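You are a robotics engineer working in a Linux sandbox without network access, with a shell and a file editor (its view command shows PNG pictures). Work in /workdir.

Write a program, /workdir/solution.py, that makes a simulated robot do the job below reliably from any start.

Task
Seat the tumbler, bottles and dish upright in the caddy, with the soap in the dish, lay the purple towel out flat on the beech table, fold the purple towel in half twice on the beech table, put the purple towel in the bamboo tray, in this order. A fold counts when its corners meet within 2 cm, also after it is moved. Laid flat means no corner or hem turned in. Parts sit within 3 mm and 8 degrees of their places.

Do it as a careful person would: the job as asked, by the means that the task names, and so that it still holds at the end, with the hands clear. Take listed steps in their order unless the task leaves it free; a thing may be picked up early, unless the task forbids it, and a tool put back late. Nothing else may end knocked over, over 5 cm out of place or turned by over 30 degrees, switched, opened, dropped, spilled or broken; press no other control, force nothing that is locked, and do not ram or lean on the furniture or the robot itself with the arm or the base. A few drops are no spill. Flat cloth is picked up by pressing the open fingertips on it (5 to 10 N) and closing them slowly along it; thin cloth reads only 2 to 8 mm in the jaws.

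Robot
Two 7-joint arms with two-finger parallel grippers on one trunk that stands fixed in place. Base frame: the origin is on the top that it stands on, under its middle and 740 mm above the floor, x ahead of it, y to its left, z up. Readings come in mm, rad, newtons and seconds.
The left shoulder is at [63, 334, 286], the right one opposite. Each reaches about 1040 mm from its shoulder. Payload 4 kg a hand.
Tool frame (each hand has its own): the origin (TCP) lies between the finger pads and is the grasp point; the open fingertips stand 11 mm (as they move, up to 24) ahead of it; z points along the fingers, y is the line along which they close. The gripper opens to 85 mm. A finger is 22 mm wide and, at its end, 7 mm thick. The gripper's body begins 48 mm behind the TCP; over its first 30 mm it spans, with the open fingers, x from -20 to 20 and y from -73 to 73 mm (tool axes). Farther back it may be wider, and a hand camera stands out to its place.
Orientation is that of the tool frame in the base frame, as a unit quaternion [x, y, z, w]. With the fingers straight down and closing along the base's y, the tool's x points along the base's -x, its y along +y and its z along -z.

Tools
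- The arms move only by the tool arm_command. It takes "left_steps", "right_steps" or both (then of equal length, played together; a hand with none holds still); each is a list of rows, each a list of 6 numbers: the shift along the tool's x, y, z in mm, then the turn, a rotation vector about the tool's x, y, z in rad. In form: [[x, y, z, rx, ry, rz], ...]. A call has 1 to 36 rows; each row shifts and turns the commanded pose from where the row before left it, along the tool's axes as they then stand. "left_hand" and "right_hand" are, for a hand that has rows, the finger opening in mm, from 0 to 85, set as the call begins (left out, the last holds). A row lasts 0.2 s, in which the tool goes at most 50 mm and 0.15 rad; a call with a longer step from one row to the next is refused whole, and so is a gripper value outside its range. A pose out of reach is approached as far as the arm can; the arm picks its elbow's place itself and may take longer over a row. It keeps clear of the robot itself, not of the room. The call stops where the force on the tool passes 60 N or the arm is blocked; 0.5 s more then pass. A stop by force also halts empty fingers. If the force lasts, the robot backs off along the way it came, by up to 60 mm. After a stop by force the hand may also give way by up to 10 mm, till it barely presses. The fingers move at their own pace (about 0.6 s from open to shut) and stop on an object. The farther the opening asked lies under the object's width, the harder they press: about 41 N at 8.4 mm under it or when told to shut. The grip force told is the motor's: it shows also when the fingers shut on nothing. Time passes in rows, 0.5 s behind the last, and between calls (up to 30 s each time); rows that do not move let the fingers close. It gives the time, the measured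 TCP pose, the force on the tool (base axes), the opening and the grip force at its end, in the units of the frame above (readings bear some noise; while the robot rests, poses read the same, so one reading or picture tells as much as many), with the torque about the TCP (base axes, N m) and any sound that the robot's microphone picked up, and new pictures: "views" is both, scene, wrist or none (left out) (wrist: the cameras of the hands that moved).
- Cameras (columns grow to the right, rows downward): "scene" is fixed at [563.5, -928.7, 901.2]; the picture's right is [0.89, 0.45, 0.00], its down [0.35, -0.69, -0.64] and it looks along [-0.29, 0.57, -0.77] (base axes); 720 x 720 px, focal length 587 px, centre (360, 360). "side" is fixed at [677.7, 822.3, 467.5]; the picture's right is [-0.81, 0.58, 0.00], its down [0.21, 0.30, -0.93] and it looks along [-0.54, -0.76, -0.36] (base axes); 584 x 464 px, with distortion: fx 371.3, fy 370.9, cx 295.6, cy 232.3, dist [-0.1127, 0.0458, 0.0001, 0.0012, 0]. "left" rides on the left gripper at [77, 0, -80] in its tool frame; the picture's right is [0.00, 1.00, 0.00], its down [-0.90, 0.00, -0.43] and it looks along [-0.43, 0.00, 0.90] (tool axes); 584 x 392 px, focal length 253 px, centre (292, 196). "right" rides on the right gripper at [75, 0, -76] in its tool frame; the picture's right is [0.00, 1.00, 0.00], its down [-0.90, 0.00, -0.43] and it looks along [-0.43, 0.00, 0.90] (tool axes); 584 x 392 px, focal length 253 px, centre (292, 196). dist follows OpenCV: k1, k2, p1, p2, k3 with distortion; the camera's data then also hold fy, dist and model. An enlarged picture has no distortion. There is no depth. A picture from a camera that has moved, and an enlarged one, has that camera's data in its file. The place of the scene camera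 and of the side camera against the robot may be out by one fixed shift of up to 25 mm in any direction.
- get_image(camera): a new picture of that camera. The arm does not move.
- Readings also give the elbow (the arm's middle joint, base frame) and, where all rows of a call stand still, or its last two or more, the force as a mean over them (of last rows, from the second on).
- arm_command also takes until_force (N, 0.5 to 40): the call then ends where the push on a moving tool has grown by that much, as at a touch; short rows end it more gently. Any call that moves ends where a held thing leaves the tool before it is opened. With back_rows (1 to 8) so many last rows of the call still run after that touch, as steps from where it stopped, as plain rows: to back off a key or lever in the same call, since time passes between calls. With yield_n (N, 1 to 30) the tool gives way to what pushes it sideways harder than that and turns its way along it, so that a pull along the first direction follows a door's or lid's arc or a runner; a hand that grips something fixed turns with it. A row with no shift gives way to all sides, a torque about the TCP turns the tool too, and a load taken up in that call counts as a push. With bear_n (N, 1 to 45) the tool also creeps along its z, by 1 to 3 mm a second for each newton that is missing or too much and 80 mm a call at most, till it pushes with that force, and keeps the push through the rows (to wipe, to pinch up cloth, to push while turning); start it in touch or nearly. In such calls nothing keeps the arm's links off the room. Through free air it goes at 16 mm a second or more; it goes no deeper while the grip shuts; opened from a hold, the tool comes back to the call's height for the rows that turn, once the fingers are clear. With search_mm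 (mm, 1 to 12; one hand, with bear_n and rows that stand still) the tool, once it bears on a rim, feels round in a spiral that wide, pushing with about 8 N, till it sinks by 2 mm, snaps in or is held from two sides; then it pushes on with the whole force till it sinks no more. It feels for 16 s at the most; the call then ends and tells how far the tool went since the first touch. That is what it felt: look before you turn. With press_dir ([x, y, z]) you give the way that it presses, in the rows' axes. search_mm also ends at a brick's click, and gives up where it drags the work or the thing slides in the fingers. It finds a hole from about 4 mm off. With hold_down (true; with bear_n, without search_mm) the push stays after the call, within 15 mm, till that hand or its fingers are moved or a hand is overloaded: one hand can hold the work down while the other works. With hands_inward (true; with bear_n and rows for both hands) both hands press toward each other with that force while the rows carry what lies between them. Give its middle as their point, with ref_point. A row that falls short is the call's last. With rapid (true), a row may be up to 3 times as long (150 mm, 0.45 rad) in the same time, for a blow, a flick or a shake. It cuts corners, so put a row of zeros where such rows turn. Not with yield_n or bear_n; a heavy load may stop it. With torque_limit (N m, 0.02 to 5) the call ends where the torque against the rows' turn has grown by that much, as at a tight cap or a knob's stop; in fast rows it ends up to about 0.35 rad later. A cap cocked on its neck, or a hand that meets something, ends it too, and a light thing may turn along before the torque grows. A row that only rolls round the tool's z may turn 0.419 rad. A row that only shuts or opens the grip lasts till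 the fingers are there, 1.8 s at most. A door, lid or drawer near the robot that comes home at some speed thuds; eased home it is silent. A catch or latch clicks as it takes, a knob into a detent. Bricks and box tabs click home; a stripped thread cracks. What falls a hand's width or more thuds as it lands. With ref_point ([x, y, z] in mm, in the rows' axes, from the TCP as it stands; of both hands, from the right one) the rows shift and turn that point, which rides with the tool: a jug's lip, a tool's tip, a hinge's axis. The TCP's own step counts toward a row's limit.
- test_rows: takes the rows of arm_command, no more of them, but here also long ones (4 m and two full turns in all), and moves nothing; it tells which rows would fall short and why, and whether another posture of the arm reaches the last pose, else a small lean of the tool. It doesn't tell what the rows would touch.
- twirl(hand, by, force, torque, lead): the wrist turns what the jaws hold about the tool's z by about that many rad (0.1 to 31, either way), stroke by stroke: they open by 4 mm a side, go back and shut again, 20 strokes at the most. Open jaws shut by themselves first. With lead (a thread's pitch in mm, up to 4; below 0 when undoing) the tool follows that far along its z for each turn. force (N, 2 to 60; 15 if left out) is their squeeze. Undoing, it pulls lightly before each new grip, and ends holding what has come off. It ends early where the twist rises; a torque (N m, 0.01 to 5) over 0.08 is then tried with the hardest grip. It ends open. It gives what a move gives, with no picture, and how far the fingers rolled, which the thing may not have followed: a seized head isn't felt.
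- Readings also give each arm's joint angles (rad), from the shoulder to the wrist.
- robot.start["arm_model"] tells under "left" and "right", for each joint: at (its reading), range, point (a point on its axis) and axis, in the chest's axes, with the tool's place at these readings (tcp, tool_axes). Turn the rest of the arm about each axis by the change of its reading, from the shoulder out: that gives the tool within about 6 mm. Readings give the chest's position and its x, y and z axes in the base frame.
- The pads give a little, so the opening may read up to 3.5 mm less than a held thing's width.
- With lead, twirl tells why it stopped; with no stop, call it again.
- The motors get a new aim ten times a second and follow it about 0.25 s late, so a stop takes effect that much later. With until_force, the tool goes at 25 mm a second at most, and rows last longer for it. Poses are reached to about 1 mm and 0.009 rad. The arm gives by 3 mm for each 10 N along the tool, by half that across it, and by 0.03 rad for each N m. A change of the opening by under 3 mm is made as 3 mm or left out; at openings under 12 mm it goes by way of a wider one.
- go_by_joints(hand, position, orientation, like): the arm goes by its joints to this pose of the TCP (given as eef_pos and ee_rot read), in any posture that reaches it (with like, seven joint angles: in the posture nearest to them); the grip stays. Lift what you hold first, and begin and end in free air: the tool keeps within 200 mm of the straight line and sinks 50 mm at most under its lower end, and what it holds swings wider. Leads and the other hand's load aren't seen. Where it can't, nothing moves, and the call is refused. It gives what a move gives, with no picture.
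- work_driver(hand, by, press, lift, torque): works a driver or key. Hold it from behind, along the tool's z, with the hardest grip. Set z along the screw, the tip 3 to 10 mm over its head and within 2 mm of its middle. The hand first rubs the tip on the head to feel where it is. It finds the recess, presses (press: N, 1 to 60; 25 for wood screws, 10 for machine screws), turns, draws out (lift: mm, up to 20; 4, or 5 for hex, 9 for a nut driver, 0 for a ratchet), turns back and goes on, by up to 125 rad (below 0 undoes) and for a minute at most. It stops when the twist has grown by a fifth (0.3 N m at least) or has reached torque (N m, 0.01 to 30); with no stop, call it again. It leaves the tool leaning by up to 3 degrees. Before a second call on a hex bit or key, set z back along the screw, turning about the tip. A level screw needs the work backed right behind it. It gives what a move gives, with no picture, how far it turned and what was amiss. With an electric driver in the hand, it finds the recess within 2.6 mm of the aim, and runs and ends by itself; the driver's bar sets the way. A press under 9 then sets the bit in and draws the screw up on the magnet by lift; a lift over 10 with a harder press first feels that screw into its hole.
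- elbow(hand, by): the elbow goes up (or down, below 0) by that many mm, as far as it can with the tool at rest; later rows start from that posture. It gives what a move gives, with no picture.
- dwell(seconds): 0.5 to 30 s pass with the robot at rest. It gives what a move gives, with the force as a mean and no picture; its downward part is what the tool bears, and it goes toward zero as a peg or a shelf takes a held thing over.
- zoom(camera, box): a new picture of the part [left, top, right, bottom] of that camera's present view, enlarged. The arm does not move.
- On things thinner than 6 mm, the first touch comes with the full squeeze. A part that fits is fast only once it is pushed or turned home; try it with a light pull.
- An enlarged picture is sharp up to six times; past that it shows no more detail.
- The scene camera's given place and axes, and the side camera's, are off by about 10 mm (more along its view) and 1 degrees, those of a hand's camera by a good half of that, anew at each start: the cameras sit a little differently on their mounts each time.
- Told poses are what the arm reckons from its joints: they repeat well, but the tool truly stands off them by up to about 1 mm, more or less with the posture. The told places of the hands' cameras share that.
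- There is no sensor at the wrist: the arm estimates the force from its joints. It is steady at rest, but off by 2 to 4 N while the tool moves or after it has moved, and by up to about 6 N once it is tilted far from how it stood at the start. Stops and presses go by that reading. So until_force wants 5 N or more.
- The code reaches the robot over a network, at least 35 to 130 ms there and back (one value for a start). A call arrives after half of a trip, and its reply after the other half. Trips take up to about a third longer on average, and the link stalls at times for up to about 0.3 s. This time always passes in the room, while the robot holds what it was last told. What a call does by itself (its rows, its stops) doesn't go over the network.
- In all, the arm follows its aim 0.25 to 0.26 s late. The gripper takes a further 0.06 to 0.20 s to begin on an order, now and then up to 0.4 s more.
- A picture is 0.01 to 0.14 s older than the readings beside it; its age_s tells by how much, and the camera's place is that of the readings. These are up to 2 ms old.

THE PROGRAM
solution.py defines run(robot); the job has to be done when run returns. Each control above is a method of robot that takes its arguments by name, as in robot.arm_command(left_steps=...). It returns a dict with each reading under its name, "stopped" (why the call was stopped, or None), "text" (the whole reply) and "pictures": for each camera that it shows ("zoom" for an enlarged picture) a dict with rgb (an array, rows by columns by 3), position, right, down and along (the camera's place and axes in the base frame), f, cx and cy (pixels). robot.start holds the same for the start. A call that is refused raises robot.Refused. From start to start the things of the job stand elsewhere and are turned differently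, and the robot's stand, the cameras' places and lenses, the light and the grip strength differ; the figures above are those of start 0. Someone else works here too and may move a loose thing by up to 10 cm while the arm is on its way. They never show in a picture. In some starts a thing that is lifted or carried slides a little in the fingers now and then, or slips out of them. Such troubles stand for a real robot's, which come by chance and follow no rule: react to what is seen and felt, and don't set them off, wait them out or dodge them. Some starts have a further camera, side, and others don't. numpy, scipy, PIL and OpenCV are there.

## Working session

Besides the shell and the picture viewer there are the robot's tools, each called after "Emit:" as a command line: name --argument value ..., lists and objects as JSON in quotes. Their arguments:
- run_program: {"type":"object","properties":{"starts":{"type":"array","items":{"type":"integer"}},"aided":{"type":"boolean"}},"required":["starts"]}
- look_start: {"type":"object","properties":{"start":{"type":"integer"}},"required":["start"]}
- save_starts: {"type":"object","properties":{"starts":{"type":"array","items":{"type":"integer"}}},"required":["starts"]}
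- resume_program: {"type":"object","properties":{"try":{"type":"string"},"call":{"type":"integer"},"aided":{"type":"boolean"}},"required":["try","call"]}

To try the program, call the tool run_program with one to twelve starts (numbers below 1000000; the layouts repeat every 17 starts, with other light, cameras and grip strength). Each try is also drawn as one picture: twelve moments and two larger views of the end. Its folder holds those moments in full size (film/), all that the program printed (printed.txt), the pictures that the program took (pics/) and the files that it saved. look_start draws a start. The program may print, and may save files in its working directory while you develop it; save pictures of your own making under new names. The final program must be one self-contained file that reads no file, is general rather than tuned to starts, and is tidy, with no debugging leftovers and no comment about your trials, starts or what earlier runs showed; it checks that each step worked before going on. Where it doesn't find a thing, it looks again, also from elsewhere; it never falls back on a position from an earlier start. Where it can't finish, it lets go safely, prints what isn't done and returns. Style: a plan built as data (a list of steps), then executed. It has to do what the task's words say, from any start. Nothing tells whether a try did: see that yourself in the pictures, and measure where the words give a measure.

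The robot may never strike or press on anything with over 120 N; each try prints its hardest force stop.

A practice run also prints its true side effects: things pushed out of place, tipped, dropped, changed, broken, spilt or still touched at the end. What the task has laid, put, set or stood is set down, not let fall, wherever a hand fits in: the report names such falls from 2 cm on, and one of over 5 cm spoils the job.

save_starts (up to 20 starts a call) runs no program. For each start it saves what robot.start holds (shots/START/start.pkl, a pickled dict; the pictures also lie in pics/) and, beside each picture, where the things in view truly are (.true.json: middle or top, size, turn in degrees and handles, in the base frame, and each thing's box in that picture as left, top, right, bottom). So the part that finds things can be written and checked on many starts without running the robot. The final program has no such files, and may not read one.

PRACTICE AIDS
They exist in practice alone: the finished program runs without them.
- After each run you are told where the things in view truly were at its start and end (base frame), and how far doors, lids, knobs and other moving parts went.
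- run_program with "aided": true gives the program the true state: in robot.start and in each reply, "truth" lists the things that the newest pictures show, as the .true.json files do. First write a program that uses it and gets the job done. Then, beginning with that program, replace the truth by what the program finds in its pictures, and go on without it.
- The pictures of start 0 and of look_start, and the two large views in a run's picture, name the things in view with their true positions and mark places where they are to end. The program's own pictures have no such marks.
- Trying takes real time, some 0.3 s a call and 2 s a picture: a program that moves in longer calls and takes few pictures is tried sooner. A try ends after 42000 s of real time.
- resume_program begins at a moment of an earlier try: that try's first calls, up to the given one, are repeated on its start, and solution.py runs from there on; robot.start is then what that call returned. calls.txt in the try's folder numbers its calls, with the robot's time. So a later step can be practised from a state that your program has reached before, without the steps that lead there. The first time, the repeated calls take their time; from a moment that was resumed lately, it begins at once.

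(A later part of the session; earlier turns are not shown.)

Emit:
run_program --starts '[109,110,111,112,113,114,115,116,117,118]'

```text
start 109: the program ran to its end; ended at 2090 s after 1024 calls; force stops 0; side effects: none; picture: runs/041_start109/film.png
truly, at the start (base frame, mm): bamboo caddy middle [370.0, -411.0, 22.0], turned 90.0 degrees; teal tumbler middle [185.0, -505.0, 47.0], turned 109.0 degrees; travel bottle middle [266.0, -497.0, 47.0], turned -24.0 degrees; travel bottle middle [285.0, -561.0, 47.0], turned -46.0 degrees; travel bottle middle [456.0, -633.0, 15.0], turned -1.0 degrees; china soap dish middle [509.0, -516.0, 15.0], turned 104.0 degrees; pink guest soap middle [386.0, -509.0, 20.0], turned 103.0 degrees; purple towel middle [302.0, -131.0, 22.0], its own corners [[408.0, -120.0, 3.0], [247.0, -200.0, 3.0], [180.0, -143.0, 14.0], [431.0, -62.0, 5.0]], 25% lying open; beech table top [180.0, -105.0, 0.0], turned 90.0 degrees; towel tray top [400.0, 258.0, 6.0], turned 89.0 degrees; boot dryer key middle [-136.0, -840.0, 190.0], slid to -0.0 (shut 0.0, open 4.0); bamboo tray middle [400.0, 258.0, 18.0], turned 89.0 degrees; grey parts board middle [370.0, -475.0, 3.0], turned 90.0 degrees
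truly, at the end (base frame, mm): bamboo caddy middle [370.0, -405.0, 22.0], turned 90.0 degrees; teal tumbler middle [265.0, -406.0, 62.0], turned -162.0 degrees; travel bottle middle [360.0, -389.0, 59.0], turned 0.0 degrees; travel bottle middle [324.0, -421.0, 59.0], turned 8.0 degrees; travel bottle middle [396.0, -421.0, 59.0], turned -99.0 degrees; china soap dish middle [466.0, -403.0, 27.0], turned 90.0 degrees; pink guest soap middle [465.0, -404.0, 37.0], turned 91.0 degrees; purple towel middle [422.0, 253.0, 18.0], its own corners [[301.0, 196.0, 9.0], [312.0, 194.0, 15.0], [301.0, 194.0, 20.0], [304.0, 196.0, 28.0]], 26% lying open; beech table top [180.0, -105.0, 0.0], turned 90.0 degrees; towel tray top [424.0, 252.0, 6.0], turned 88.0 degrees; bamboo tray middle [424.0, 252.0, 18.0], turned 88.0 degrees; grey parts board middle [370.0, -475.0, 3.0], turned 90.0 degrees
truly, parts that move: boot dryer key slides from 0 (shut) to 4 (open) mm: -0 at the start, -0 to -0 on the way, -0 at the end
16 s, done: calibrate the hand cameras
59 s, done: find the caddy and its parts
93 s, done: seat part 1 of 6 in the caddy
128 s, done: seat part 2 of 6 in the caddy
156 s, done: seat part 3 of 6 in the caddy
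185 s, done: seat part 4 of 6 in the caddy
231 s, done: seat part 5 of 6 in the caddy
260 s, done: seat part 6 of 6 in the caddy
269 s, done: find the tray
441 s, done: lay the towel out flat
480 s, done: fold the towel in half
531 s, done: fold the towel in half again
830 s, done: lay the towel out flat
Step "lay the towel out flat": no two opposite corners were caught
1637 s, done: lay the towel out flat
1931 s, done: lay the towel out flat
1970 s, done: fold the towel in half
2020 s, done: fold the towel in half again
2075 s, done: put the towel in the tray
2079 s, done: free the view of the caddy
2086 s, done: see that the parts still sit in the caddy
2090 s, done: take the hands clear
The job is done.

start 110: the program ran to its end; ended at 1832 s after 876 calls; force stops 0; side effects: none; picture: runs/041_start110/film.png
truly, at the start (base frame, mm): bamboo caddy middle [265.0, -462.0, 22.0], turned 90.0 degrees; teal tumbler middle [246.0, -652.0, 47.0], turned 8.0 degrees; travel bottle middle [242.0, -571.0, 47.0], turned -114.0 degrees; travel bottle middle [459.0, -683.0, 15.0], turned -176.0 degrees; travel bottle middle [316.0, -582.0, 47.0], turned -23.0 degrees; china soap dish middle [488.0, -570.0, 15.0], turned 90.0 degrees; pink guest soap middle [544.0, -468.0, 18.0], turned 73.0 degrees; purple towel middle [302.0, -181.0, 22.0], its own corners [[408.0, -170.0, 3.0], [247.0, -250.0, 3.0], [180.0, -192.0, 14.0], [431.0, -112.0, 5.0]], 25% lying open; beech table top [180.0, -155.0, 0.0], turned 90.0 degrees; towel tray top [407.0, 202.0, 6.0], turned 88.0 degrees; grey parts board middle [370.0, -525.0, 3.0], turned 90.0 degrees; bamboo tray middle [407.0, 202.0, 18.0], turned 88.0 degrees
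truly, at the end (base frame, mm): bamboo caddy middle [268.0, -462.0, 22.0], turned 90.0 degrees; teal tumbler middle [164.0, -461.0, 62.0], turned 16.0 degrees; travel bottle middle [294.0, -478.0, 59.0], turned -91.0 degrees; travel bottle middle [222.0, -477.0, 59.0], turned -58.0 degrees; travel bottle middle [259.0, -446.0, 59.0], turned -16.0 degrees; china soap dish middle [363.0, -462.0, 27.0], turned 89.0 degrees; pink guest soap middle [364.0, -462.0, 37.0], turned 89.0 degrees; purple towel middle [403.0, 205.0, 18.0], its own corners [[279.0, 143.0, 18.0], [284.0, 153.0, 33.0], [280.0, 151.0, 9.0], [285.0, 145.0, 13.0]], 26% lying open; beech table top [180.0, -155.0, 0.0], turned 90.0 degrees; towel tray top [407.0, 200.0, 6.0], turned 88.0 degrees; bamboo tray middle [407.0, 200.0, 18.0], turned 88.0 degrees; grey parts board middle [372.0, -524.0, 3.0], turned 90.0 degrees
truly, parts that move: boot dryer key slides from 0 (shut) to 4 (open) mm: -0 at the start, -0 to -0 on the way, -0 at the end
16 s, done: calibrate the hand cameras
58 s, done: find the caddy and its parts
108 s, done: seat part 1 of 6 in the caddy
192 s, done: seat part 2 of 6 in the caddy
223 s, done: seat part 3 of 6 in the caddy
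252 s, done: seat part 4 of 6 in the caddy
284 s, done: seat part 5 of 6 in the caddy
313 s, done: seat part 6 of 6 in the caddy
321 s, done: find the tray
497 s, done: lay the towel out flat
539 s, done: fold the towel in half
Step "lay the towel out flat": no two opposite corners were caught
Step "lay the towel out flat": no corner lies next to the held one
Step "lay the towel out flat": no two opposite corners were caught
1175 s, done: lay the towel out flat
1218 s, done: fold the towel in half
1406 s, done: lay the towel out flat
1446 s, done: fold the towel in half
1480 s, done: fold the towel in half again
1690 s, done: lay the towel out flat
1727 s, done: fold the towel in half
1762 s, done: fold the towel in half again
1817 s, done: put the towel in the tray
1820 s, done: free the view of the caddy
1828 s, done: see that the parts still sit in the caddy
1832 s, done: take the hands clear
The job is done.

start 111: the program ran to its end; ended at 1063 s after 536 calls; force stops 0; side effects: none; picture: runs/041_start111/film.png
truly, at the start (base frame, mm): bamboo caddy middle [427.0, -397.0, 22.0], turned 95.0 degrees; teal tumbler middle [210.0, -505.0, 50.0], turned 116.0 degrees; travel bottle middle [399.0, -600.0, 41.0], turned 91.0 degrees; travel bottle middle [295.0, -616.0, 15.0], turned -178.0 degrees; travel bottle middle [469.0, -631.0, 15.0], turned 2.0 degrees; china soap dish middle [538.0, -561.0, 14.0], turned 161.0 degrees; pink guest soap middle [394.0, -489.0, 20.0], turned 89.0 degrees; purple towel middle [302.0, -131.0, 22.0], its own corners [[408.0, -120.0, 3.0], [247.0, -200.0, 3.0], [180.0, -143.0, 14.0], [431.0, -62.0, 5.0]], 25% lying open; beech table top [180.0, -105.0, 0.0], turned 90.0 degrees; towel tray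 top [378.0, 284.0, 6.0], turned 87.0 degrees; grey parts board middle [370.0, -469.0, 3.0], turned 89.0 degrees
truly, at the end (base frame, mm): bamboo caddy middle [427.0, -397.0, 22.0], turned 95.0 degrees; teal tumbler middle [323.0, -406.0, 62.0], turned 157.0 degrees; travel bottle middle [383.0, -418.0, 59.0], turned 151.0 degrees; travel bottle middle [455.0, -411.0, 59.0], turned 62.0 degrees; travel bottle middle [416.0, -382.0, 59.0], turned 69.0 degrees; china soap dish middle [522.0, -389.0, 27.0], turned -85.0 degrees; pink guest soap middle [522.0, -389.0, 37.0], turned 95.0 degrees; purple towel middle [379.0, 282.0, 19.0], its own corners [[259.0, 213.0, 11.0], [278.0, 211.0, 15.0], [255.0, 213.0, 16.0], [254.0, 221.0, 22.0]], 25% lying open; beech table top [180.0, -105.0, 0.0], turned 90.0 degrees; towel tray top [377.0, 283.0, 6.0], turned 87.0 degrees; bamboo tray middle [377.0, 283.0, 18.0], turned 87.0 degrees; grey parts board middle [370.0, -469.0, 3.0], turned 89.0 degrees
16 s, done: calibrate the hand cameras
58 s, done: find the caddy and its parts
88 s, done: seat part 1 of 6 in the caddy
125 s, done: seat part 2 of 6 in the caddy
156 s, done: seat part 3 of 6 in the caddy
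185 s, done: seat part 4 of 6 in the caddy
218 s, done: seat part 5 of 6 in the caddy
247 s, done: seat part 6 of 6 in the caddy
255 s, done: find the tray
422 s, done: lay the towel out flat
463 s, done: fold the towel in half
Step "lay the towel out flat": no two opposite corners were caught
920 s, done: lay the towel out flat
962 s, done: fold the towel in half
996 s, done: fold the towel in half again
1052 s, done: put the towel in the tray
1055 s, done: free the view of the caddy
1060 s, done: see that the parts still sit in the caddy
1063 s, done: take the hands clear
The job is done.

start 112: the program ran to its end; ended at 587 s after 282 calls; force stops 0; side effects: none; picture: runs/041_start112/film.png
truly, at the start (base frame, mm): bamboo caddy middle [282.0, -350.0, 20.0], turned -89.0 degrees; teal tumbler middle [242.0, -472.0, 50.0], turned -117.0 degrees; travel bottle middle [540.0, -600.0, 41.0], turned -131.0 degrees; travel bottle middle [214.0, -635.0, 15.0], turned -3.0 degrees; travel bottle middle [415.0, -563.0, 47.0], turned 178.0 degrees; china soap dish middle [516.0, -462.0, 15.0], turned 0.0 degrees; pink guest soap middle [365.0, -514.0, 20.0], turned 175.0 degrees; purple towel middle [302.0, -131.0, 22.0], its own corners [[408.0, -120.0, 3.0], [247.0, -200.0, 3.0], [180.0, -143.0, 14.0], [431.0, -62.0, 5.0]], 25% lying open; beech table top [180.0, -105.0, 0.0], turned 90.0 degrees; towel tray top [385.0, 258.0, 6.0], turned 89.0 degrees; grey parts board middle [370.0, -475.0, 3.0], turned 90.0 degrees; bamboo tray middle [385.0, 258.0, 18.0], turned 89.0 degrees
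truly, at the end (base frame, mm): bamboo caddy middle [286.0, -343.0, 20.0], turned -88.0 degrees; teal tumbler middle [392.0, -336.0, 59.0], turned -65.0 degrees; travel bottle middle [296.0, -355.0, 58.0], turned -102.0 degrees; travel bottle middle [331.0, -321.0, 55.0], turned -68.0 degrees; travel bottle middle [260.0, -324.0, 55.0], turned -123.0 degrees; china soap dish middle [191.0, -345.0, 25.0], turned -89.0 degrees; pink guest soap middle [191.0, -341.0, 34.0], turned 91.0 degrees; purple towel middle [384.0, 252.0, 19.0], its own corners [[267.0, 176.0, 15.0], [267.0, 182.0, 9.0], [263.0, 187.0, 31.0], [273.0, 175.0, 24.0]], 26% lying open; beech table top [180.0, -105.0, 0.0], turned 90.0 degrees; towel tray top [385.0, 257.0, 6.0], turned 90.0 degrees; bamboo tray middle [385.0, 257.0, 18.0], turned 90.0 degrees; grey parts board middle [370.0, -475.0, 3.0], turned 90.0 degrees
16 s, done: calibrate the hand cameras
58 s, done: find the caddy and its parts
91 s, done: seat part 1 of 6 in the caddy
124 s, done: seat part 2 of 6 in the caddy
164 s, done: seat part 3 of 6 in the caddy
210 s, done: seat part 4 of 6 in the caddy
242 s, done: seat part 5 of 6 in the caddy
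271 s, done: seat part 6 of 6 in the caddy
280 s, done: find the tray
440 s, done: lay the towel out flat
484 s, done: fold the towel in half
518 s, done: fold the towel in half again
573 s, done: put the towel in the tray
577 s, done: free the view of the caddy
583 s, done: see that the parts still sit in the caddy
587 s, done: take the hands clear
The job is done.

start 113: the program ran to its end; ended at 646 s after 325 calls; force stops 0; side effects: none; picture: runs/041_start113/film.png
truly, at the start (base frame, mm): bamboo caddy middle [311.0, -357.0, 22.0], turned -113.0 degrees; teal tumbler middle [192.0, -599.0, 47.0], turned 109.0 degrees; travel bottle middle [449.0, -536.0, 47.0], turned 56.0 degrees; travel bottle middle [155.0, -495.0, 15.0], turned 89.0 degrees; travel bottle middle [302.0, -631.0, 15.0], turned 5.0 degrees; china soap dish middle [532.0, -539.0, 15.0], turned -138.0 degrees; pink guest soap middle [392.0, -485.0, 20.0], turned 93.0 degrees; purple towel middle [302.0, -131.0, 22.0], its own corners [[408.0, -120.0, 3.0], [247.0, -200.0, 3.0], [180.0, -142.0, 14.0], [431.0, -62.0, 5.0]], 25% lying open; beech table top [180.0, -105.0, 0.0], turned 90.0 degrees; towel tray top [378.0, 291.0, 6.0], turned 93.0 degrees; boot dryer key middle [-136.0, -840.0, 190.0], slid to -0.0 (shut 0.0, open 4.0); bamboo tray middle [378.0, 291.0, 18.0], turned 93.0 degrees
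truly, at the end (base frame, mm): bamboo caddy middle [311.0, -357.0, 22.0], turned -112.0 degrees; teal tumbler middle [407.0, -394.0, 64.0], turned 177.0 degrees; travel bottle middle [314.0, -374.0, 60.0], turned 56.0 degrees; travel bottle middle [293.0, -329.0, 57.0], turned -176.0 degrees; travel bottle middle [360.0, -358.0, 59.0], turned -84.0 degrees; china soap dish middle [222.0, -321.0, 24.0], turned -112.0 degrees; pink guest soap middle [223.0, -320.0, 34.0], turned 68.0 degrees; purple towel middle [384.0, 282.0, 19.0], its own corners [[268.0, 211.0, 16.0], [265.0, 216.0, 9.0], [261.0, 222.0, 28.0], [267.0, 209.0, 21.0]], 25% lying open; beech table top [180.0, -105.0, 0.0], turned 90.0 degrees; towel tray top [378.0, 291.0, 6.0], turned 93.0 degrees; bamboo tray middle [378.0, 291.0, 18.0], turned 93.0 degrees; grey parts board middle [366.0, -467.0, 3.0], turned 93.0 degrees
truly, parts that move: boot dryer key slides from 0 (shut) to 4 (open) mm: -0 at the start, -0 to -0 on the way, -0 at the end
16 s, done: calibrate the hand cameras
59 s, done: find the caddy and its parts
93 s, done: seat part 1 of 6 in the caddy
123 s, done: seat part 2 of 6 in the caddy
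187 s, done: seat part 3 of 6 in the caddy
226 s, done: seat part 4 of 6 in the caddy
257 s, done: seat part 5 of 6 in the caddy
289 s, done: seat part 6 of 6 in the caddy
297 s, done: find the tray
460 s, done: lay the towel out flat
499 s, done: fold the towel in half
578 s, done: fold the towel in half again
635 s, done: put the towel in the tray
639 s, done: free the view of the caddy
643 s, done: see that the parts still sit in the caddy
646 s, done: take the hands clear
The job is done.

start 114: the program ran to its end; ended at 1805 s after 850 calls; force stops 0; side effects: none; picture: runs/041_start114/film.png
truly, at the start (base frame, mm): bamboo caddy middle [350.0, -380.0, 22.0], turned 87.0 degrees; teal tumbler middle [196.0, -555.0, 48.0], turned 6.0 degrees; travel bottle middle [264.0, -472.0, 47.0], turned 180.0 degrees; travel bottle middle [161.0, -485.0, 15.0], turned 92.0 degrees; travel bottle middle [327.0, -528.0, 47.0], turned 143.0 degrees; china soap dish middle [528.0, -493.0, 15.0], turned 34.0 degrees; pink guest soap middle [391.0, -486.0, 20.0], turned 93.0 degrees; purple towel middle [302.0, -131.0, 22.0], its own corners [[408.0, -120.0, 3.0], [247.0, -200.0, 3.0], [180.0, -143.0, 14.0], [431.0, -62.0, 5.0]], 25% lying open; beech table top [180.0, -105.0, 0.0], turned 90.0 degrees; towel tray top [383.0, 265.0, 6.0], turned 91.0 degrees; boot dryer key middle [-136.0, -840.0, 190.0], slid to -0.0 (shut 0.0, open 4.0); grey parts board middle [365.0, -467.0, 3.0], turned 93.0 degrees
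truly, at the end (base frame, mm): bamboo caddy middle [350.0, -379.0, 22.0], turned 87.0 degrees; teal tumbler middle [245.0, -374.0, 62.0], turned 112.0 degrees; travel bottle middle [303.0, -393.0, 59.0], turned -160.0 degrees; travel bottle middle [340.0, -362.0, 59.0], turned 117.0 degrees; travel bottle middle [376.0, -397.0, 59.0], turned 171.0 degrees; china soap dish middle [445.0, -384.0, 27.0], turned 87.0 degrees; pink guest soap middle [444.0, -383.0, 37.0], turned 87.0 degrees; purple towel middle [380.0, 258.0, 20.0], its own corners [[265.0, 179.0, 14.0], [267.0, 184.0, 22.0], [265.0, 199.0, 9.0], [269.0, 196.0, 14.0]], 25% lying open; beech table top [180.0, -105.0, 0.0], turned 90.0 degrees; towel tray top [382.0, 262.0, 6.0], turned 91.0 degrees; bamboo tray middle [382.0, 262.0, 18.0], turned 91.0 degrees; grey parts board middle [365.0, -467.0, 3.0], turned 93.0 degrees
truly, parts that move: boot dryer key slides from 0 (shut) to 4 (open) mm: -0 at the start, -0 to -0 on the way, -0 at the end
17 s, done: calibrate the hand cameras
85 s, done: find the caddy and its parts
121 s, done: seat part 1 of 6 in the caddy
161 s, done: seat part 2 of 6 in the caddy
198 s, done: seat part 3 of 6 in the caddy
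242 s, done: seat part 4 of 6 in the caddy
278 s, done: seat part 5 of 6 in the caddy
Step "seat part 6 of 6 in the caddy": the hand finds no way to move the bottle
376 s, done: seat part 6 of 6 in the caddy
384 s, done: find the tray
556 s, done: lay the towel out flat
599 s, done: fold the towel in half
670 s, done: fold the towel in half again
Step "lay the towel out flat": no corner lies next to the held one
Step "lay the towel out flat": no two opposite corners were caught
1211 s, done: lay the towel out flat
1462 s, done: lay the towel out flat
1662 s, done: lay the towel out flat
1704 s, done: fold the towel in half
1737 s, done: fold the towel in half again
1793 s, done: put the towel in the tray
1796 s, done: free the view of the caddy
1802 s, done: see that the parts still sit in the caddy
1805 s, done: take the hands clear
The job is done.

start 115: the program ran to its end; ended at 810 s after 384 calls; force stops 0; side effects: none; picture: runs/041_start115/film.png
truly, at the start (base frame, mm): bamboo caddy middle [379.0, -420.0, 22.0], turned 92.0 degrees; teal tumbler middle [236.0, -604.0, 48.0], turned 167.0 degrees; travel bottle middle [330.0, -505.0, 47.0], turned 92.0 degrees; travel bottle middle [233.0, -511.0, 47.0], turned -107.0 degrees; travel bottle middle [451.0, -638.0, 15.0], turned -175.0 degrees; china soap dish middle [524.0, -527.0, 15.0], turned 11.0 degrees; pink guest soap middle [415.0, -537.0, 20.0], turned 69.0 degrees; purple towel middle [302.0, -131.0, 22.0], its own corners [[408.0, -120.0, 3.0], [247.0, -200.0, 3.0], [180.0, -143.0, 14.0], [431.0, -62.0, 5.0]], 25% lying open; beech table top [180.0, -105.0, 0.0], turned 90.0 degrees; towel tray top [375.0, 288.0, 6.0], turned 91.0 degrees; grey parts board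 middle [381.0, -484.0, 3.0], turned 92.0 degrees; bamboo tray middle [375.0, 288.0, 18.0], turned 91.0 degrees; chrome mixer body middle [258.0, -105.0, -161.0], turned 90.0 degrees
truly, at the end (base frame, mm): bamboo caddy middle [379.0, -419.0, 22.0], turned 92.0 degrees; teal tumbler middle [275.0, -423.0, 62.0], turned -160.0 degrees; travel bottle middle [369.0, -403.0, 59.0], turned 105.0 degrees; travel bottle middle [334.0, -437.0, 59.0], turned -47.0 degrees; travel bottle middle [406.0, -434.0, 59.0], turned 55.0 degrees; china soap dish middle [474.0, -416.0, 27.0], turned 93.0 degrees; pink guest soap middle [475.0, -415.0, 37.0], turned 92.0 degrees; purple towel middle [369.0, 276.0, 19.0], its own corners [[253.0, 215.0, 31.0], [254.0, 200.0, 20.0], [257.0, 203.0, 14.0], [252.0, 205.0, 9.0]], 26% lying open; beech table top [180.0, -105.0, 0.0], turned 90.0 degrees; towel tray top [375.0, 287.0, 6.0], turned 91.0 degrees; bamboo tray middle [375.0, 287.0, 18.0], turned 91.0 degrees; grey parts board middle [381.0, -483.0, 3.0], turned 92.0 degrees
truly, parts that move: boot dryer key slides from 0 (shut) to 4 (open) mm: -0 at the start, -0 to -0 on the way, -0 at the end
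16 s, done: calibrate the hand cameras
59 s, done: find the caddy and its parts
90 s, done: seat part 1 of 6 in the caddy
121 s, done: seat part 2 of 6 in the caddy
150 s, done: seat part 3 of 6 in the caddy
180 s, done: seat part 4 of 6 in the caddy
218 s, done: seat part 5 of 6 in the caddy
247 s, done: seat part 6 of 6 in the caddy
255 s, done: find the tray
426 s, done: lay the towel out flat
Step "fold the towel in half": stopped in row 6 (left hand): the held thing left the tool; the commanded pose is now the measured one
Step "lay the towel out flat": stopped in row 3 (left hand): the held thing left the tool; the commanded pose is now the measured one
660 s, done: lay the towel out flat
702 s, done: fold the towel in half
738 s, done: fold the towel in half again
797 s, done: put the towel in the tray
801 s, done: free the view of the caddy
806 s, done: see that the parts still sit in the caddy
810 s, done: take the hands clear
The job is done.

start 116: the program ran to its end; ended at 613 s after 303 calls; force stops 0; side effects: none; picture: runs/041_start116/film.png
truly, at the start (base frame, mm): bamboo caddy middle [290.0, -367.0, 22.0], turned -85.0 degrees; teal tumbler middle [307.0, -508.0, 50.0], turned -112.0 degrees; travel bottle middle [474.0, -462.0, 47.0], turned -72.0 degrees; travel bottle middle [211.0, -461.0, 47.0], turned -110.0 degrees; travel bottle middle [195.0, -587.0, 41.0], turned 176.0 degrees; china soap dish middle [419.0, -588.0, 13.0], turned 42.0 degrees; pink guest soap middle [544.0, -587.0, 14.0], turned -56.0 degrees; purple towel middle [302.0, -131.0, 22.0], its own corners [[408.0, -120.0, 3.0], [247.0, -200.0, 3.0], [180.0, -142.0, 14.0], [431.0, -62.0, 5.0]], 25% lying open; beech table top [180.0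, -105.0, 0.0], turned 90.0 degrees; towel tray top [383.0, 262.0, 6.0], turned 96.0 degrees; grey parts board middle [354.0, -460.0, 3.0], turned 99.0 degrees
truly, at the end (base frame, mm): bamboo caddy middle [289.0, -368.0, 22.0], turned -85.0 degrees; teal tumbler middle [394.0, -359.0, 62.0], turned -89.0 degrees; travel bottle middle [334.0, -348.0, 59.0], turned -34.0 degrees; travel bottle middle [301.0, -384.0, 59.0], turned -73.0 degrees; travel bottle middle [262.0, -355.0, 59.0], turned -153.0 degrees; china soap dish middle [194.0, -378.0, 27.0], turned 95.0 degrees; pink guest soap middle [194.0, -379.0, 37.0], turned -85.0 degrees; purple towel middle [379.0, 267.0, 18.0], its own corners [[268.0, 193.0, 17.0], [265.0, 197.0, 9.0], [263.0, 202.0, 30.0], [271.0, 187.0, 23.0]], 26% lying open; beech table top [180.0, -105.0, 0.0], turned 90.0 degrees; towel tray top [383.0, 262.0, 6.0], turned 96.0 degrees; bamboo tray middle [383.0, 262.0, 18.0], turned 96.0 degrees; grey parts board middle [354.0, -460.0, 3.0], turned 99.0 degrees
truly, parts that move: boot dryer key slides from 0 (shut) to 4 (open) mm: -0 at the start, -0 to -0 on the way, -0 at the end
16 s, done: calibrate the hand cameras
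60 s, done: find the caddy and its parts
97 s, done: seat part 1 of 6 in the caddy
Step "seat part 2 of 6 in the caddy": the soap has been moved
166 s, done: seat part 2 of 6 in the caddy
196 s, done: seat part 3 of 6 in the caddy
228 s, done: seat part 4 of 6 in the caddy
259 s, done: seat part 5 of 6 in the caddy
287 s, done: seat part 6 of 6 in the caddy
296 s, done: find the tray
466 s, done: lay the towel out flat
508 s, done: fold the towel in half
543 s, done: fold the towel in half again
600 s, done: put the towel in the tray
604 s, done: free the view of the caddy
609 s, done: see that the parts still sit in the caddy
612 s, done: take the hands clear
The job is done.

start 117: the program ran to its end; ended at 819 s after 394 calls; force stops 0; side effects: none; picture: runs/041_start117/film.png
truly, at the start (base frame, mm): bamboo caddy middle [369.0, -411.0, 22.0], turned 86.0 degrees; teal tumbler middle [183.0, -573.0, 48.0], turned -44.0 degrees; travel bottle middle [152.0, -488.0, 15.0], turned -92.0 degrees; travel bottle middle [267.0, -480.0, 47.0], turned 178.0 degrees; travel bottle middle [381.0, -561.0, 47.0], turned 86.0 degrees; china soap dish middle [296.0, -581.0, 14.0], turned -86.0 degrees; pink guest soap middle [455.0, -572.0, 20.0], turned 62.0 degrees; purple towel middle [302.0, -131.0, 22.0], its own corners [[408.0, -120.0, 3.0], [247.0, -200.0, 3.0], [180.0, -143.0, 14.0], [431.0, -62.0, 5.0]], 25% lying open; beech table top [180.0, -105.0, 0.0], turned 90.0 degrees; towel tray top [393.0, 283.0, 6.0], turned 79.0 degrees; grey parts board middle [364.0, -475.0, 3.0], turned 86.0 degrees
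truly, at the end (base frame, mm): bamboo caddy middle [372.0, -414.0, 22.0], turned 85.0 degrees; teal tumbler middle [267.0, -405.0, 62.0], turned 29.0 degrees; travel bottle middle [363.0, -396.0, 59.0], turned -128.0 degrees; travel bottle middle [325.0, -426.0, 59.0], turned -155.0 degrees; travel bottle middle [396.0, -433.0, 59.0], turned 97.0 degrees; china soap dish middle [466.0, -422.0, 27.0], turned -94.0 degrees; pink guest soap middle [467.0, -422.0, 37.0], turned 85.0 degrees; purple towel middle [393.0, 277.0, 20.0], its own corners [[269.0, 229.0, 17.0], [263.0, 233.0, 10.0], [262.0, 243.0, 31.0], [267.0, 227.0, 24.0]], 25% lying open; beech table top [180.0, -105.0, 0.0], turned 90.0 degrees; towel tray top [393.0, 283.0, 6.0], turned 79.0 degrees; bamboo tray middle [393.0, 283.0, 18.0], turned 79.0 degrees; grey parts board middle [364.0, -474.0, 3.0], turned 86.0 degrees
17 s, done: calibrate the hand cameras
62 s, done: find the caddy and its parts
94 s, done: seat part 1 of 6 in the caddy
130 s, done: seat part 2 of 6 in the caddy
184 s, done: seat part 3 of 6 in the caddy
221 s, done: seat part 4 of 6 in the caddy
259 s, done: seat part 5 of 6 in the caddy
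Step "seat part 6 of 6 in the caddy": the hand finds no way to move the bottle
Step "seat part 6 of 6 in the caddy": the caddy is not where it was
Step "seat part 6 of 6 in the caddy": the caddy is not where it was
473 s, done: seat part 6 of 6 in the caddy
482 s, done: find the tray
669 s, done: lay the towel out flat
710 s, done: fold the towel in half
746 s, done: fold the towel in half again
806 s, done: put the towel in the tray
810 s, done: free the view of the caddy
815 s, done: see that the parts still sit in the caddy
819 s, done: take the hands clear
The job is done.

start 118: the program ran to its end; ended at 628 s after 310 calls; force stops 0; side effects: none; picture: runs/041_start118/film.png
truly, at the start (base frame, mm): bamboo caddy middle [352.0, -383.0, 22.0], turned -81.0 degrees; teal tumbler middle [257.0, -577.0, 50.0], turned 104.0 degrees; travel bottle middle [311.0, -494.0, 47.0], turned 107.0 degrees; travel bottle middle [231.0, -516.0, 47.0], turned -50.0 degrees; travel bottle middle [375.0, -534.0, 47.0], turned 160.0 degrees; china soap dish middle [507.0, -496.0, 15.0], turned 126.0 degrees; pink guest soap middle [385.0, -471.0, 20.0], turned 107.0 degrees; purple towel middle [302.0, -131.0, 22.0], its own corners [[408.0, -120.0, 3.0], [247.0, -200.0, 3.0], [180.0, -142.0, 14.0], [431.0, -62.0, 5.0]], 25% lying open; beech table top [180.0, -105.0, 0.0], turned 90.0 degrees; towel tray top [371.0, 255.0, 6.0], turned 92.0 degrees; grey parts board middle [355.0, -460.0, 3.0], turned 107.0 degrees; bamboo tray middle [371.0, 255.0, 18.0], turned 92.0 degrees
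truly, at the end (base frame, mm): bamboo caddy middle [358.0, -385.0, 22.0], turned -83.0 degrees; teal tumbler middle [463.0, -373.0, 62.0], turned 145.0 degrees; travel bottle middle [330.0, -373.0, 59.0], turned 134.0 degrees; travel bottle middle [402.0, -364.0, 59.0], turned -7.0 degrees; travel bottle middle [370.0, -400.0, 59.0], turned -154.0 degrees; china soap dish middle [264.0, -398.0, 27.0], turned 97.0 degrees; pink guest soap middle [264.0, -399.0, 37.0], turned 97.0 degrees; purple towel middle [367.0, 251.0, 19.0], its own corners [[259.0, 173.0, 15.0], [256.0, 174.0, 9.0], [250.0, 181.0, 30.0], [256.0, 170.0, 23.0]], 25% lying open; beech table top [180.0, -105.0, 0.0], turned 90.0 degrees; towel tray top [371.0, 254.0, 6.0], turned 92.0 degrees; bamboo tray middle [371.0, 254.0, 18.0], turned 92.0 degrees; grey parts board middle [355.0, -460.0, 3.0], turned 107.0 degrees
truly, parts that move: boot dryer key slides from 0 (shut) to 4 (open) mm: -0 at the start, -0 to -0 on the way, -0 at the end
16 s, done: calibrate the hand cameras
57 s, done: find the caddy and its parts
104 s, done: seat part 1 of 6 in the caddy
132 s, done: seat part 2 of 6 in the caddy
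159 s, done: seat part 3 of 6 in the caddy
187 s, done: seat part 4 of 6 in the caddy
215 s, done: seat part 5 of 6 in the caddy
245 s, done: seat part 6 of 6 in the caddy
253 s, done: find the tray
471 s, done: lay the towel out flat
511 s, done: fold the towel in half
560 s, done: fold the towel in half again
616 s, done: put the towel in the tray
620 s, done: free the view of the caddy
624 s, done: see that the parts still sit in the caddy
628 s, done: take the hands clear
The job is done.
```

```bash
cd /workdir; ls; wc -l solution.py; cmp solution.py dev/old/final_b.py && echo same; tail -40 NOTES* 2>/dev/null | cut -c1-260
```

```text
dev
pics
runs
shots
solution.py
start0
2129 solution.py
same
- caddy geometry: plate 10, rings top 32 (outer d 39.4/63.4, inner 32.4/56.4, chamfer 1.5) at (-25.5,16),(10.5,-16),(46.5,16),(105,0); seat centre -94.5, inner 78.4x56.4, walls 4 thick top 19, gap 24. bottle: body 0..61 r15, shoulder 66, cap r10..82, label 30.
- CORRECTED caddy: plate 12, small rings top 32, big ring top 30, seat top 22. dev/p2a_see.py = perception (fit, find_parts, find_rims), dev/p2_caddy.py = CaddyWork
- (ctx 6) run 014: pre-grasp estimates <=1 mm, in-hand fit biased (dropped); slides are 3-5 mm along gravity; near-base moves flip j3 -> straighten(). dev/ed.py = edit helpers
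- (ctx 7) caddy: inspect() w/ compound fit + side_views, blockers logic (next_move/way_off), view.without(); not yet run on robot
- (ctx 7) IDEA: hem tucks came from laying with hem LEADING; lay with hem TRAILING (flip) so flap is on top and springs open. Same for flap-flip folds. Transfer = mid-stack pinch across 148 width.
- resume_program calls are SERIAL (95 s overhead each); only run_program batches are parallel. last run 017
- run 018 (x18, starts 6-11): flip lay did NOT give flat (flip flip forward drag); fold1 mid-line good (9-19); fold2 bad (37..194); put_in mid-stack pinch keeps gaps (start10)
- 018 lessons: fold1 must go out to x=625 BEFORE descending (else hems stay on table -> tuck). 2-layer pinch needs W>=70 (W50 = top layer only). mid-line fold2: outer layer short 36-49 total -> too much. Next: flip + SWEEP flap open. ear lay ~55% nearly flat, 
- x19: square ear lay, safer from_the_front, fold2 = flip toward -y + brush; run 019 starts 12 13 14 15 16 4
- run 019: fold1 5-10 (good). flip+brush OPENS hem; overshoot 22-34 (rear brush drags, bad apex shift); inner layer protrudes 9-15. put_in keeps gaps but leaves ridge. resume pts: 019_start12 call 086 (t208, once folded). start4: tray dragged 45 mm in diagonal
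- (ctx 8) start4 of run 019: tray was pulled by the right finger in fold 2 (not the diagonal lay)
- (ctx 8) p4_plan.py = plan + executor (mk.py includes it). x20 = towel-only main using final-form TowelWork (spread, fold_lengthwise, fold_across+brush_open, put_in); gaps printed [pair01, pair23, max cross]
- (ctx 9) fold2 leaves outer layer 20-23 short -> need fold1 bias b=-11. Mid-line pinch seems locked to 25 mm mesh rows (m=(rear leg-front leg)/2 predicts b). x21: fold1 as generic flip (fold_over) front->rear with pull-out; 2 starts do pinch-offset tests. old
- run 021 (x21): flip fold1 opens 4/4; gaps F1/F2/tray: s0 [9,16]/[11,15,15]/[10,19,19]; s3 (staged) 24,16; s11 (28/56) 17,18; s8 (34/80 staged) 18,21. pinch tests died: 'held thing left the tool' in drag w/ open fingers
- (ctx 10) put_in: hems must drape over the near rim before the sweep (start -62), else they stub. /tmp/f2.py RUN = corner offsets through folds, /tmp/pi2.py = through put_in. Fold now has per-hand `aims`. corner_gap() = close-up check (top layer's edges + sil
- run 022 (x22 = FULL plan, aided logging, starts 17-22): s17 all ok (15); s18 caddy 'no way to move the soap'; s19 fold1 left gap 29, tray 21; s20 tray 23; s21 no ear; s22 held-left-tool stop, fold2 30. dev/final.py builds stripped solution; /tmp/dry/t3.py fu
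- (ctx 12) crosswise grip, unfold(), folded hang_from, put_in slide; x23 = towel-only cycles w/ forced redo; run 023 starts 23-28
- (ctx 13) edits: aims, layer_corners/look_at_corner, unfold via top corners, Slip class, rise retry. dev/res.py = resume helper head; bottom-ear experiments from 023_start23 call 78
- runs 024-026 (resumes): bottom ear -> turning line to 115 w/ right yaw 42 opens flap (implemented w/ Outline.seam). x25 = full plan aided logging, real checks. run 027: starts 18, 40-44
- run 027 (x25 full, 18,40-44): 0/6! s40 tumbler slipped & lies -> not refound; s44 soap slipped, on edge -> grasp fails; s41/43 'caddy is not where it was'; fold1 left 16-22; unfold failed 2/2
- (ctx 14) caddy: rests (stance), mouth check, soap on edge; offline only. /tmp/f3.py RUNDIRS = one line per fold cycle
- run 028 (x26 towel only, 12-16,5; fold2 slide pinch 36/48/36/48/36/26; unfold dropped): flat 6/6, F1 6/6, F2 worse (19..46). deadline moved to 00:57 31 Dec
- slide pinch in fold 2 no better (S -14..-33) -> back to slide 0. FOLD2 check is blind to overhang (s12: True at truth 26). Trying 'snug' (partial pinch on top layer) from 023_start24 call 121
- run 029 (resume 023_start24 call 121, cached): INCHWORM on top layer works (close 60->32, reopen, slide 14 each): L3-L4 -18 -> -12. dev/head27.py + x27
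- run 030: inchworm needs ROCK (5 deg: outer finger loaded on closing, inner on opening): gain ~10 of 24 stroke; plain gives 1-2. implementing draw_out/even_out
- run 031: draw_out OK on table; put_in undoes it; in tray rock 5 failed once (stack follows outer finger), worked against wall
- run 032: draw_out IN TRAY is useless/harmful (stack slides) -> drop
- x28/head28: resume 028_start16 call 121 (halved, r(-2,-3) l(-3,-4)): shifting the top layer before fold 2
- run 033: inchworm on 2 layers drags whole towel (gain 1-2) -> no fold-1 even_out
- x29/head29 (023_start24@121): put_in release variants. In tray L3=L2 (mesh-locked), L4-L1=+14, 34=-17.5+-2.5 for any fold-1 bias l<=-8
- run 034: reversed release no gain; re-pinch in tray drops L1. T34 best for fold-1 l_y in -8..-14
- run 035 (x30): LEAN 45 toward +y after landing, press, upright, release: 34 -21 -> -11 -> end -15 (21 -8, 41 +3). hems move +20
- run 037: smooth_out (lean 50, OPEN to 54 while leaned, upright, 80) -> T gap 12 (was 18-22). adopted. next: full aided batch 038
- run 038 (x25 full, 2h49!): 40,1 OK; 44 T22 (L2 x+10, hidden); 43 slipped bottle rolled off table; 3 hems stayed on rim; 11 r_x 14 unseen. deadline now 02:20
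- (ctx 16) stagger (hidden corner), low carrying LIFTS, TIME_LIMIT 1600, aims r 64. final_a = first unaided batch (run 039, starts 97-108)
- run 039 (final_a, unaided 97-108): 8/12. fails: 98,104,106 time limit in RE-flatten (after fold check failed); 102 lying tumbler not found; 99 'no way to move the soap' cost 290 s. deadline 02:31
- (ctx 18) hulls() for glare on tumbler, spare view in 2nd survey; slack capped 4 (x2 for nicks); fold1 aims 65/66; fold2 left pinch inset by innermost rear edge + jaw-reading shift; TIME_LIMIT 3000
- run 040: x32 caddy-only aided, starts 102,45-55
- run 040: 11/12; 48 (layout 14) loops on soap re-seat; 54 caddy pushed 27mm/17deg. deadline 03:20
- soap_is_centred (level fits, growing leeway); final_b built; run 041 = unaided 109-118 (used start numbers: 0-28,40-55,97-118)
```

```bash
cd /workdir; cat /tmp/a2.py; echo ------; cat /tmp/b2.py; echo -----; cat dev/un.py
```

```text
exec(open('/workdir/dev/un.py').read())
log=[]
def NOTE(*a): log.append(a)
def f(x): return np.round(np.array(x,float),0).astype(int).tolist()
for s in map(int,sys.argv[1:]):
    R=Run(f'039_start{s}'); P=R.pics
    for k in range(10,len(P)-2):
        if R.hand(k)==LEFT and R.hand(k+1)==RIGHT and P[k+1][1]-P[k][1]<0.6 and P[k][1]>200:
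            first=P[k][3]['position'][2]>240
            fold=FIRST_FOLD if first else SECOND_FOLD; height=fold.layers*CLOTH
            b=max(i for i in range(k) if R.hand(i) and P[i][3]['position'][2]>380)
            a=k+2
            while a+1<len(P) and R.hand(a+1) and P[a+1][1]-P[a][1]<4 and P[a+1][3]['position'][2]>380: a+=1
            try:
                outline=Outline(R.view(b),height); q=outline.quadrangle()
                near,far=q[[fold.near,fold.far],:]
                way=unit(np.mean(far-near,axis=0))
                rim=outline.points[(outline.points-far[1])@way>-45]
                o2=Outline(R.view(a),1.5*height+2); laid=o2.quadrangle()[fold.far,:]
                if first:
                    pull=np.array([TABLE_FRONT-HALVED[0]-DRAWN-30,round(np.mean(laid[:,1]))])-q[[0,3]].mean(axis=0)
                else: pull=np.zeros(2)
                log.clear()
                moved=track(rim[::3],pull-DRAWN*way,[Outline(R.view(i),height) for i in (k,k+1)])
                o3=Outline(R.view(a),(2 if first else 3)*CLOTH); ok=o3.is_oblong(HALVED if first else QUARTERED,16 if first else 17)
                ob=log[-1] if log[-1][0]=='oblong' else ('',0,0,0,0)
                nxt=R.hand(a+1) if a+1<len(P) else '-'
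                print(s,'F1' if first else 'F2','c',P[a][0],'track',f(log[0][1]),round(log[0][3],2),'over',f(laid-moved(far)),'oblong',ok,*[f(x) for x in ob[1:]],'zoom' if nxt is None else 'NO ZOOM')
                if first and nxt is None:
                    for n,index in enumerate((3,0)):
                        if R.hand(a+1+n) is None:
                            c=o3.quadrangle(); sides=unit(c[[(index+1)%4,index-1]]-c[index])
                            p=layer_corners(R.view(a+1+n),c[index],sides,2*CLOTH,0.)
                            print('        corner',index,'gap',round(length(p[:,None]-p).max(),1),'top',f(p[0]),'tips',f(np.unique(p[1:],axis=0)))
            except Exception as e: print(s,k,'err',repr(e))
------
exec(open('/workdir/dev/un.py').read())
import sys
class A: pass
def replay(d):
    R=Run(d)
    sv=[k for k in range(8,30) if R.hand(k)==RIGHT][:4]
    vs=[R.view(k) for k in sv]
    found=find_parts(vs,(0,))
    caddy,share=find_rims(CADDY,vs,found)
    W=CaddyWork(A()); W.caddy=caddy; W.parts=W.pick_out(found)
    # measure_up refinement
    k0=next(k for k in range(sv[0],60) if R.hand(k) is None)
    vs=[R.view(k) for k in range(k0-4,k0)]+[R.view(k) for k in range(k0,k0+6)]
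    W.caddy,share=fit(W.caddy,vs,(5,5,4,4,2,2,3,3,3,0.4,0.4,0.3),(5,3,2,2),W.parts)
    R.fix[RIGHT]=vs[0].fix
    W.parts=[]
    ks=[k for k in range(k0+6,len(R.pics)-1) if R.hand(k) is None and R.hand(k+1) is None and all(310<R.pics[j][3]['position'][2]<325 for j in (k,k+1))]
    for k in ks:
        W.side_views=lambda: [R.view(k),R.view(k+1)]
        log=[]
        global sits_in
        def si(part,seat):
            e=(part.middle-seat.middle)@seat.axes; a=np.degrees(Rotation.from_matrix(misfit(part,seat)).magnitude())
            ok=sits0(part,seat)
            if part.kind in (SOAP,DISH) or not ok: log.append(f'{part.kind.name} {e} a{a:.1f} {"" if ok else "NO"}')
            return ok
        sits_in=si
        ok=W.inspect()
        if log: print(d[-3:],round(R.pics[k][1]),ok,len(W.seated()),*log)
sits0=sits_in
def NOTE(*a):
    if a[0]=="centred": print("   centred",a[1],round(length(a[1]),1),round(a[2],1))
for s in sys.argv[1:]: replay('039_start'+s)
-----
# offline loader for unaided runs: R = Run('039_start98'); R.view(k) ; R.pics = [(call,time,file,json)]
exec(open('/workdir/dev/ld.py').read())
sys.path.insert(0,'/workdir/dev'); import seq
LENS=np.array([[0,1,0],[-0.902,0,-0.431],[-0.431,0,0.902]]).T
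class Run:
    def __init__(s,d):
        s.d='/workdir/runs/'+d; s.pics=seq.pictures(s.d); s.fix={h:np.zeros(6) for h in HANDS}; s.col={h:np.zeros(3) for h in HANDS}
        c='/tmp/cal_'+d+'.pkl'
        if os.path.exists(c): s.fix,s.col=pickle.load(open(c,'rb')); return
        for h in HANDS:
            vs=[s.view(k) for k in range(8) if s.hand(k)==h]
            s.fix[h]=align(vs,CALIBRATION_SPOTS[h][:2]); s.col[h]=table_colour(vs,CALIBRATION_SPOTS[h][:2])
        pickle.dump((s.fix,s.col),open(c,'wb'))
    def hand(s,k):
        f=os.path.basename(s.pics[k][2])
        return LEFT if 'left' in f else RIGHT if 'right' in f else None
    def view(s,k,h=None):
        n,t,f,j=s.pics[k]; h=h or s.hand(k) or RIGHT
        d=dict(j,rgb=cv2.imread(f)[...,::-1].copy())
        told=Rotation.from_matrix(np.array([j['right'],j['down'],j['along']]).T).as_matrix()
        v=View(d,told@np.linalg.inv(LENS),s.fix[h],s.col[h]); v.t=t; v.call=n; return v
    def at(s,call): return next(k for k,p in enumerate(s.pics) if p[0]==call)
    def between(s,t0,t1): return [k for k,p in enumerate(s.pics) if t0<=p[1]<=t1]
```

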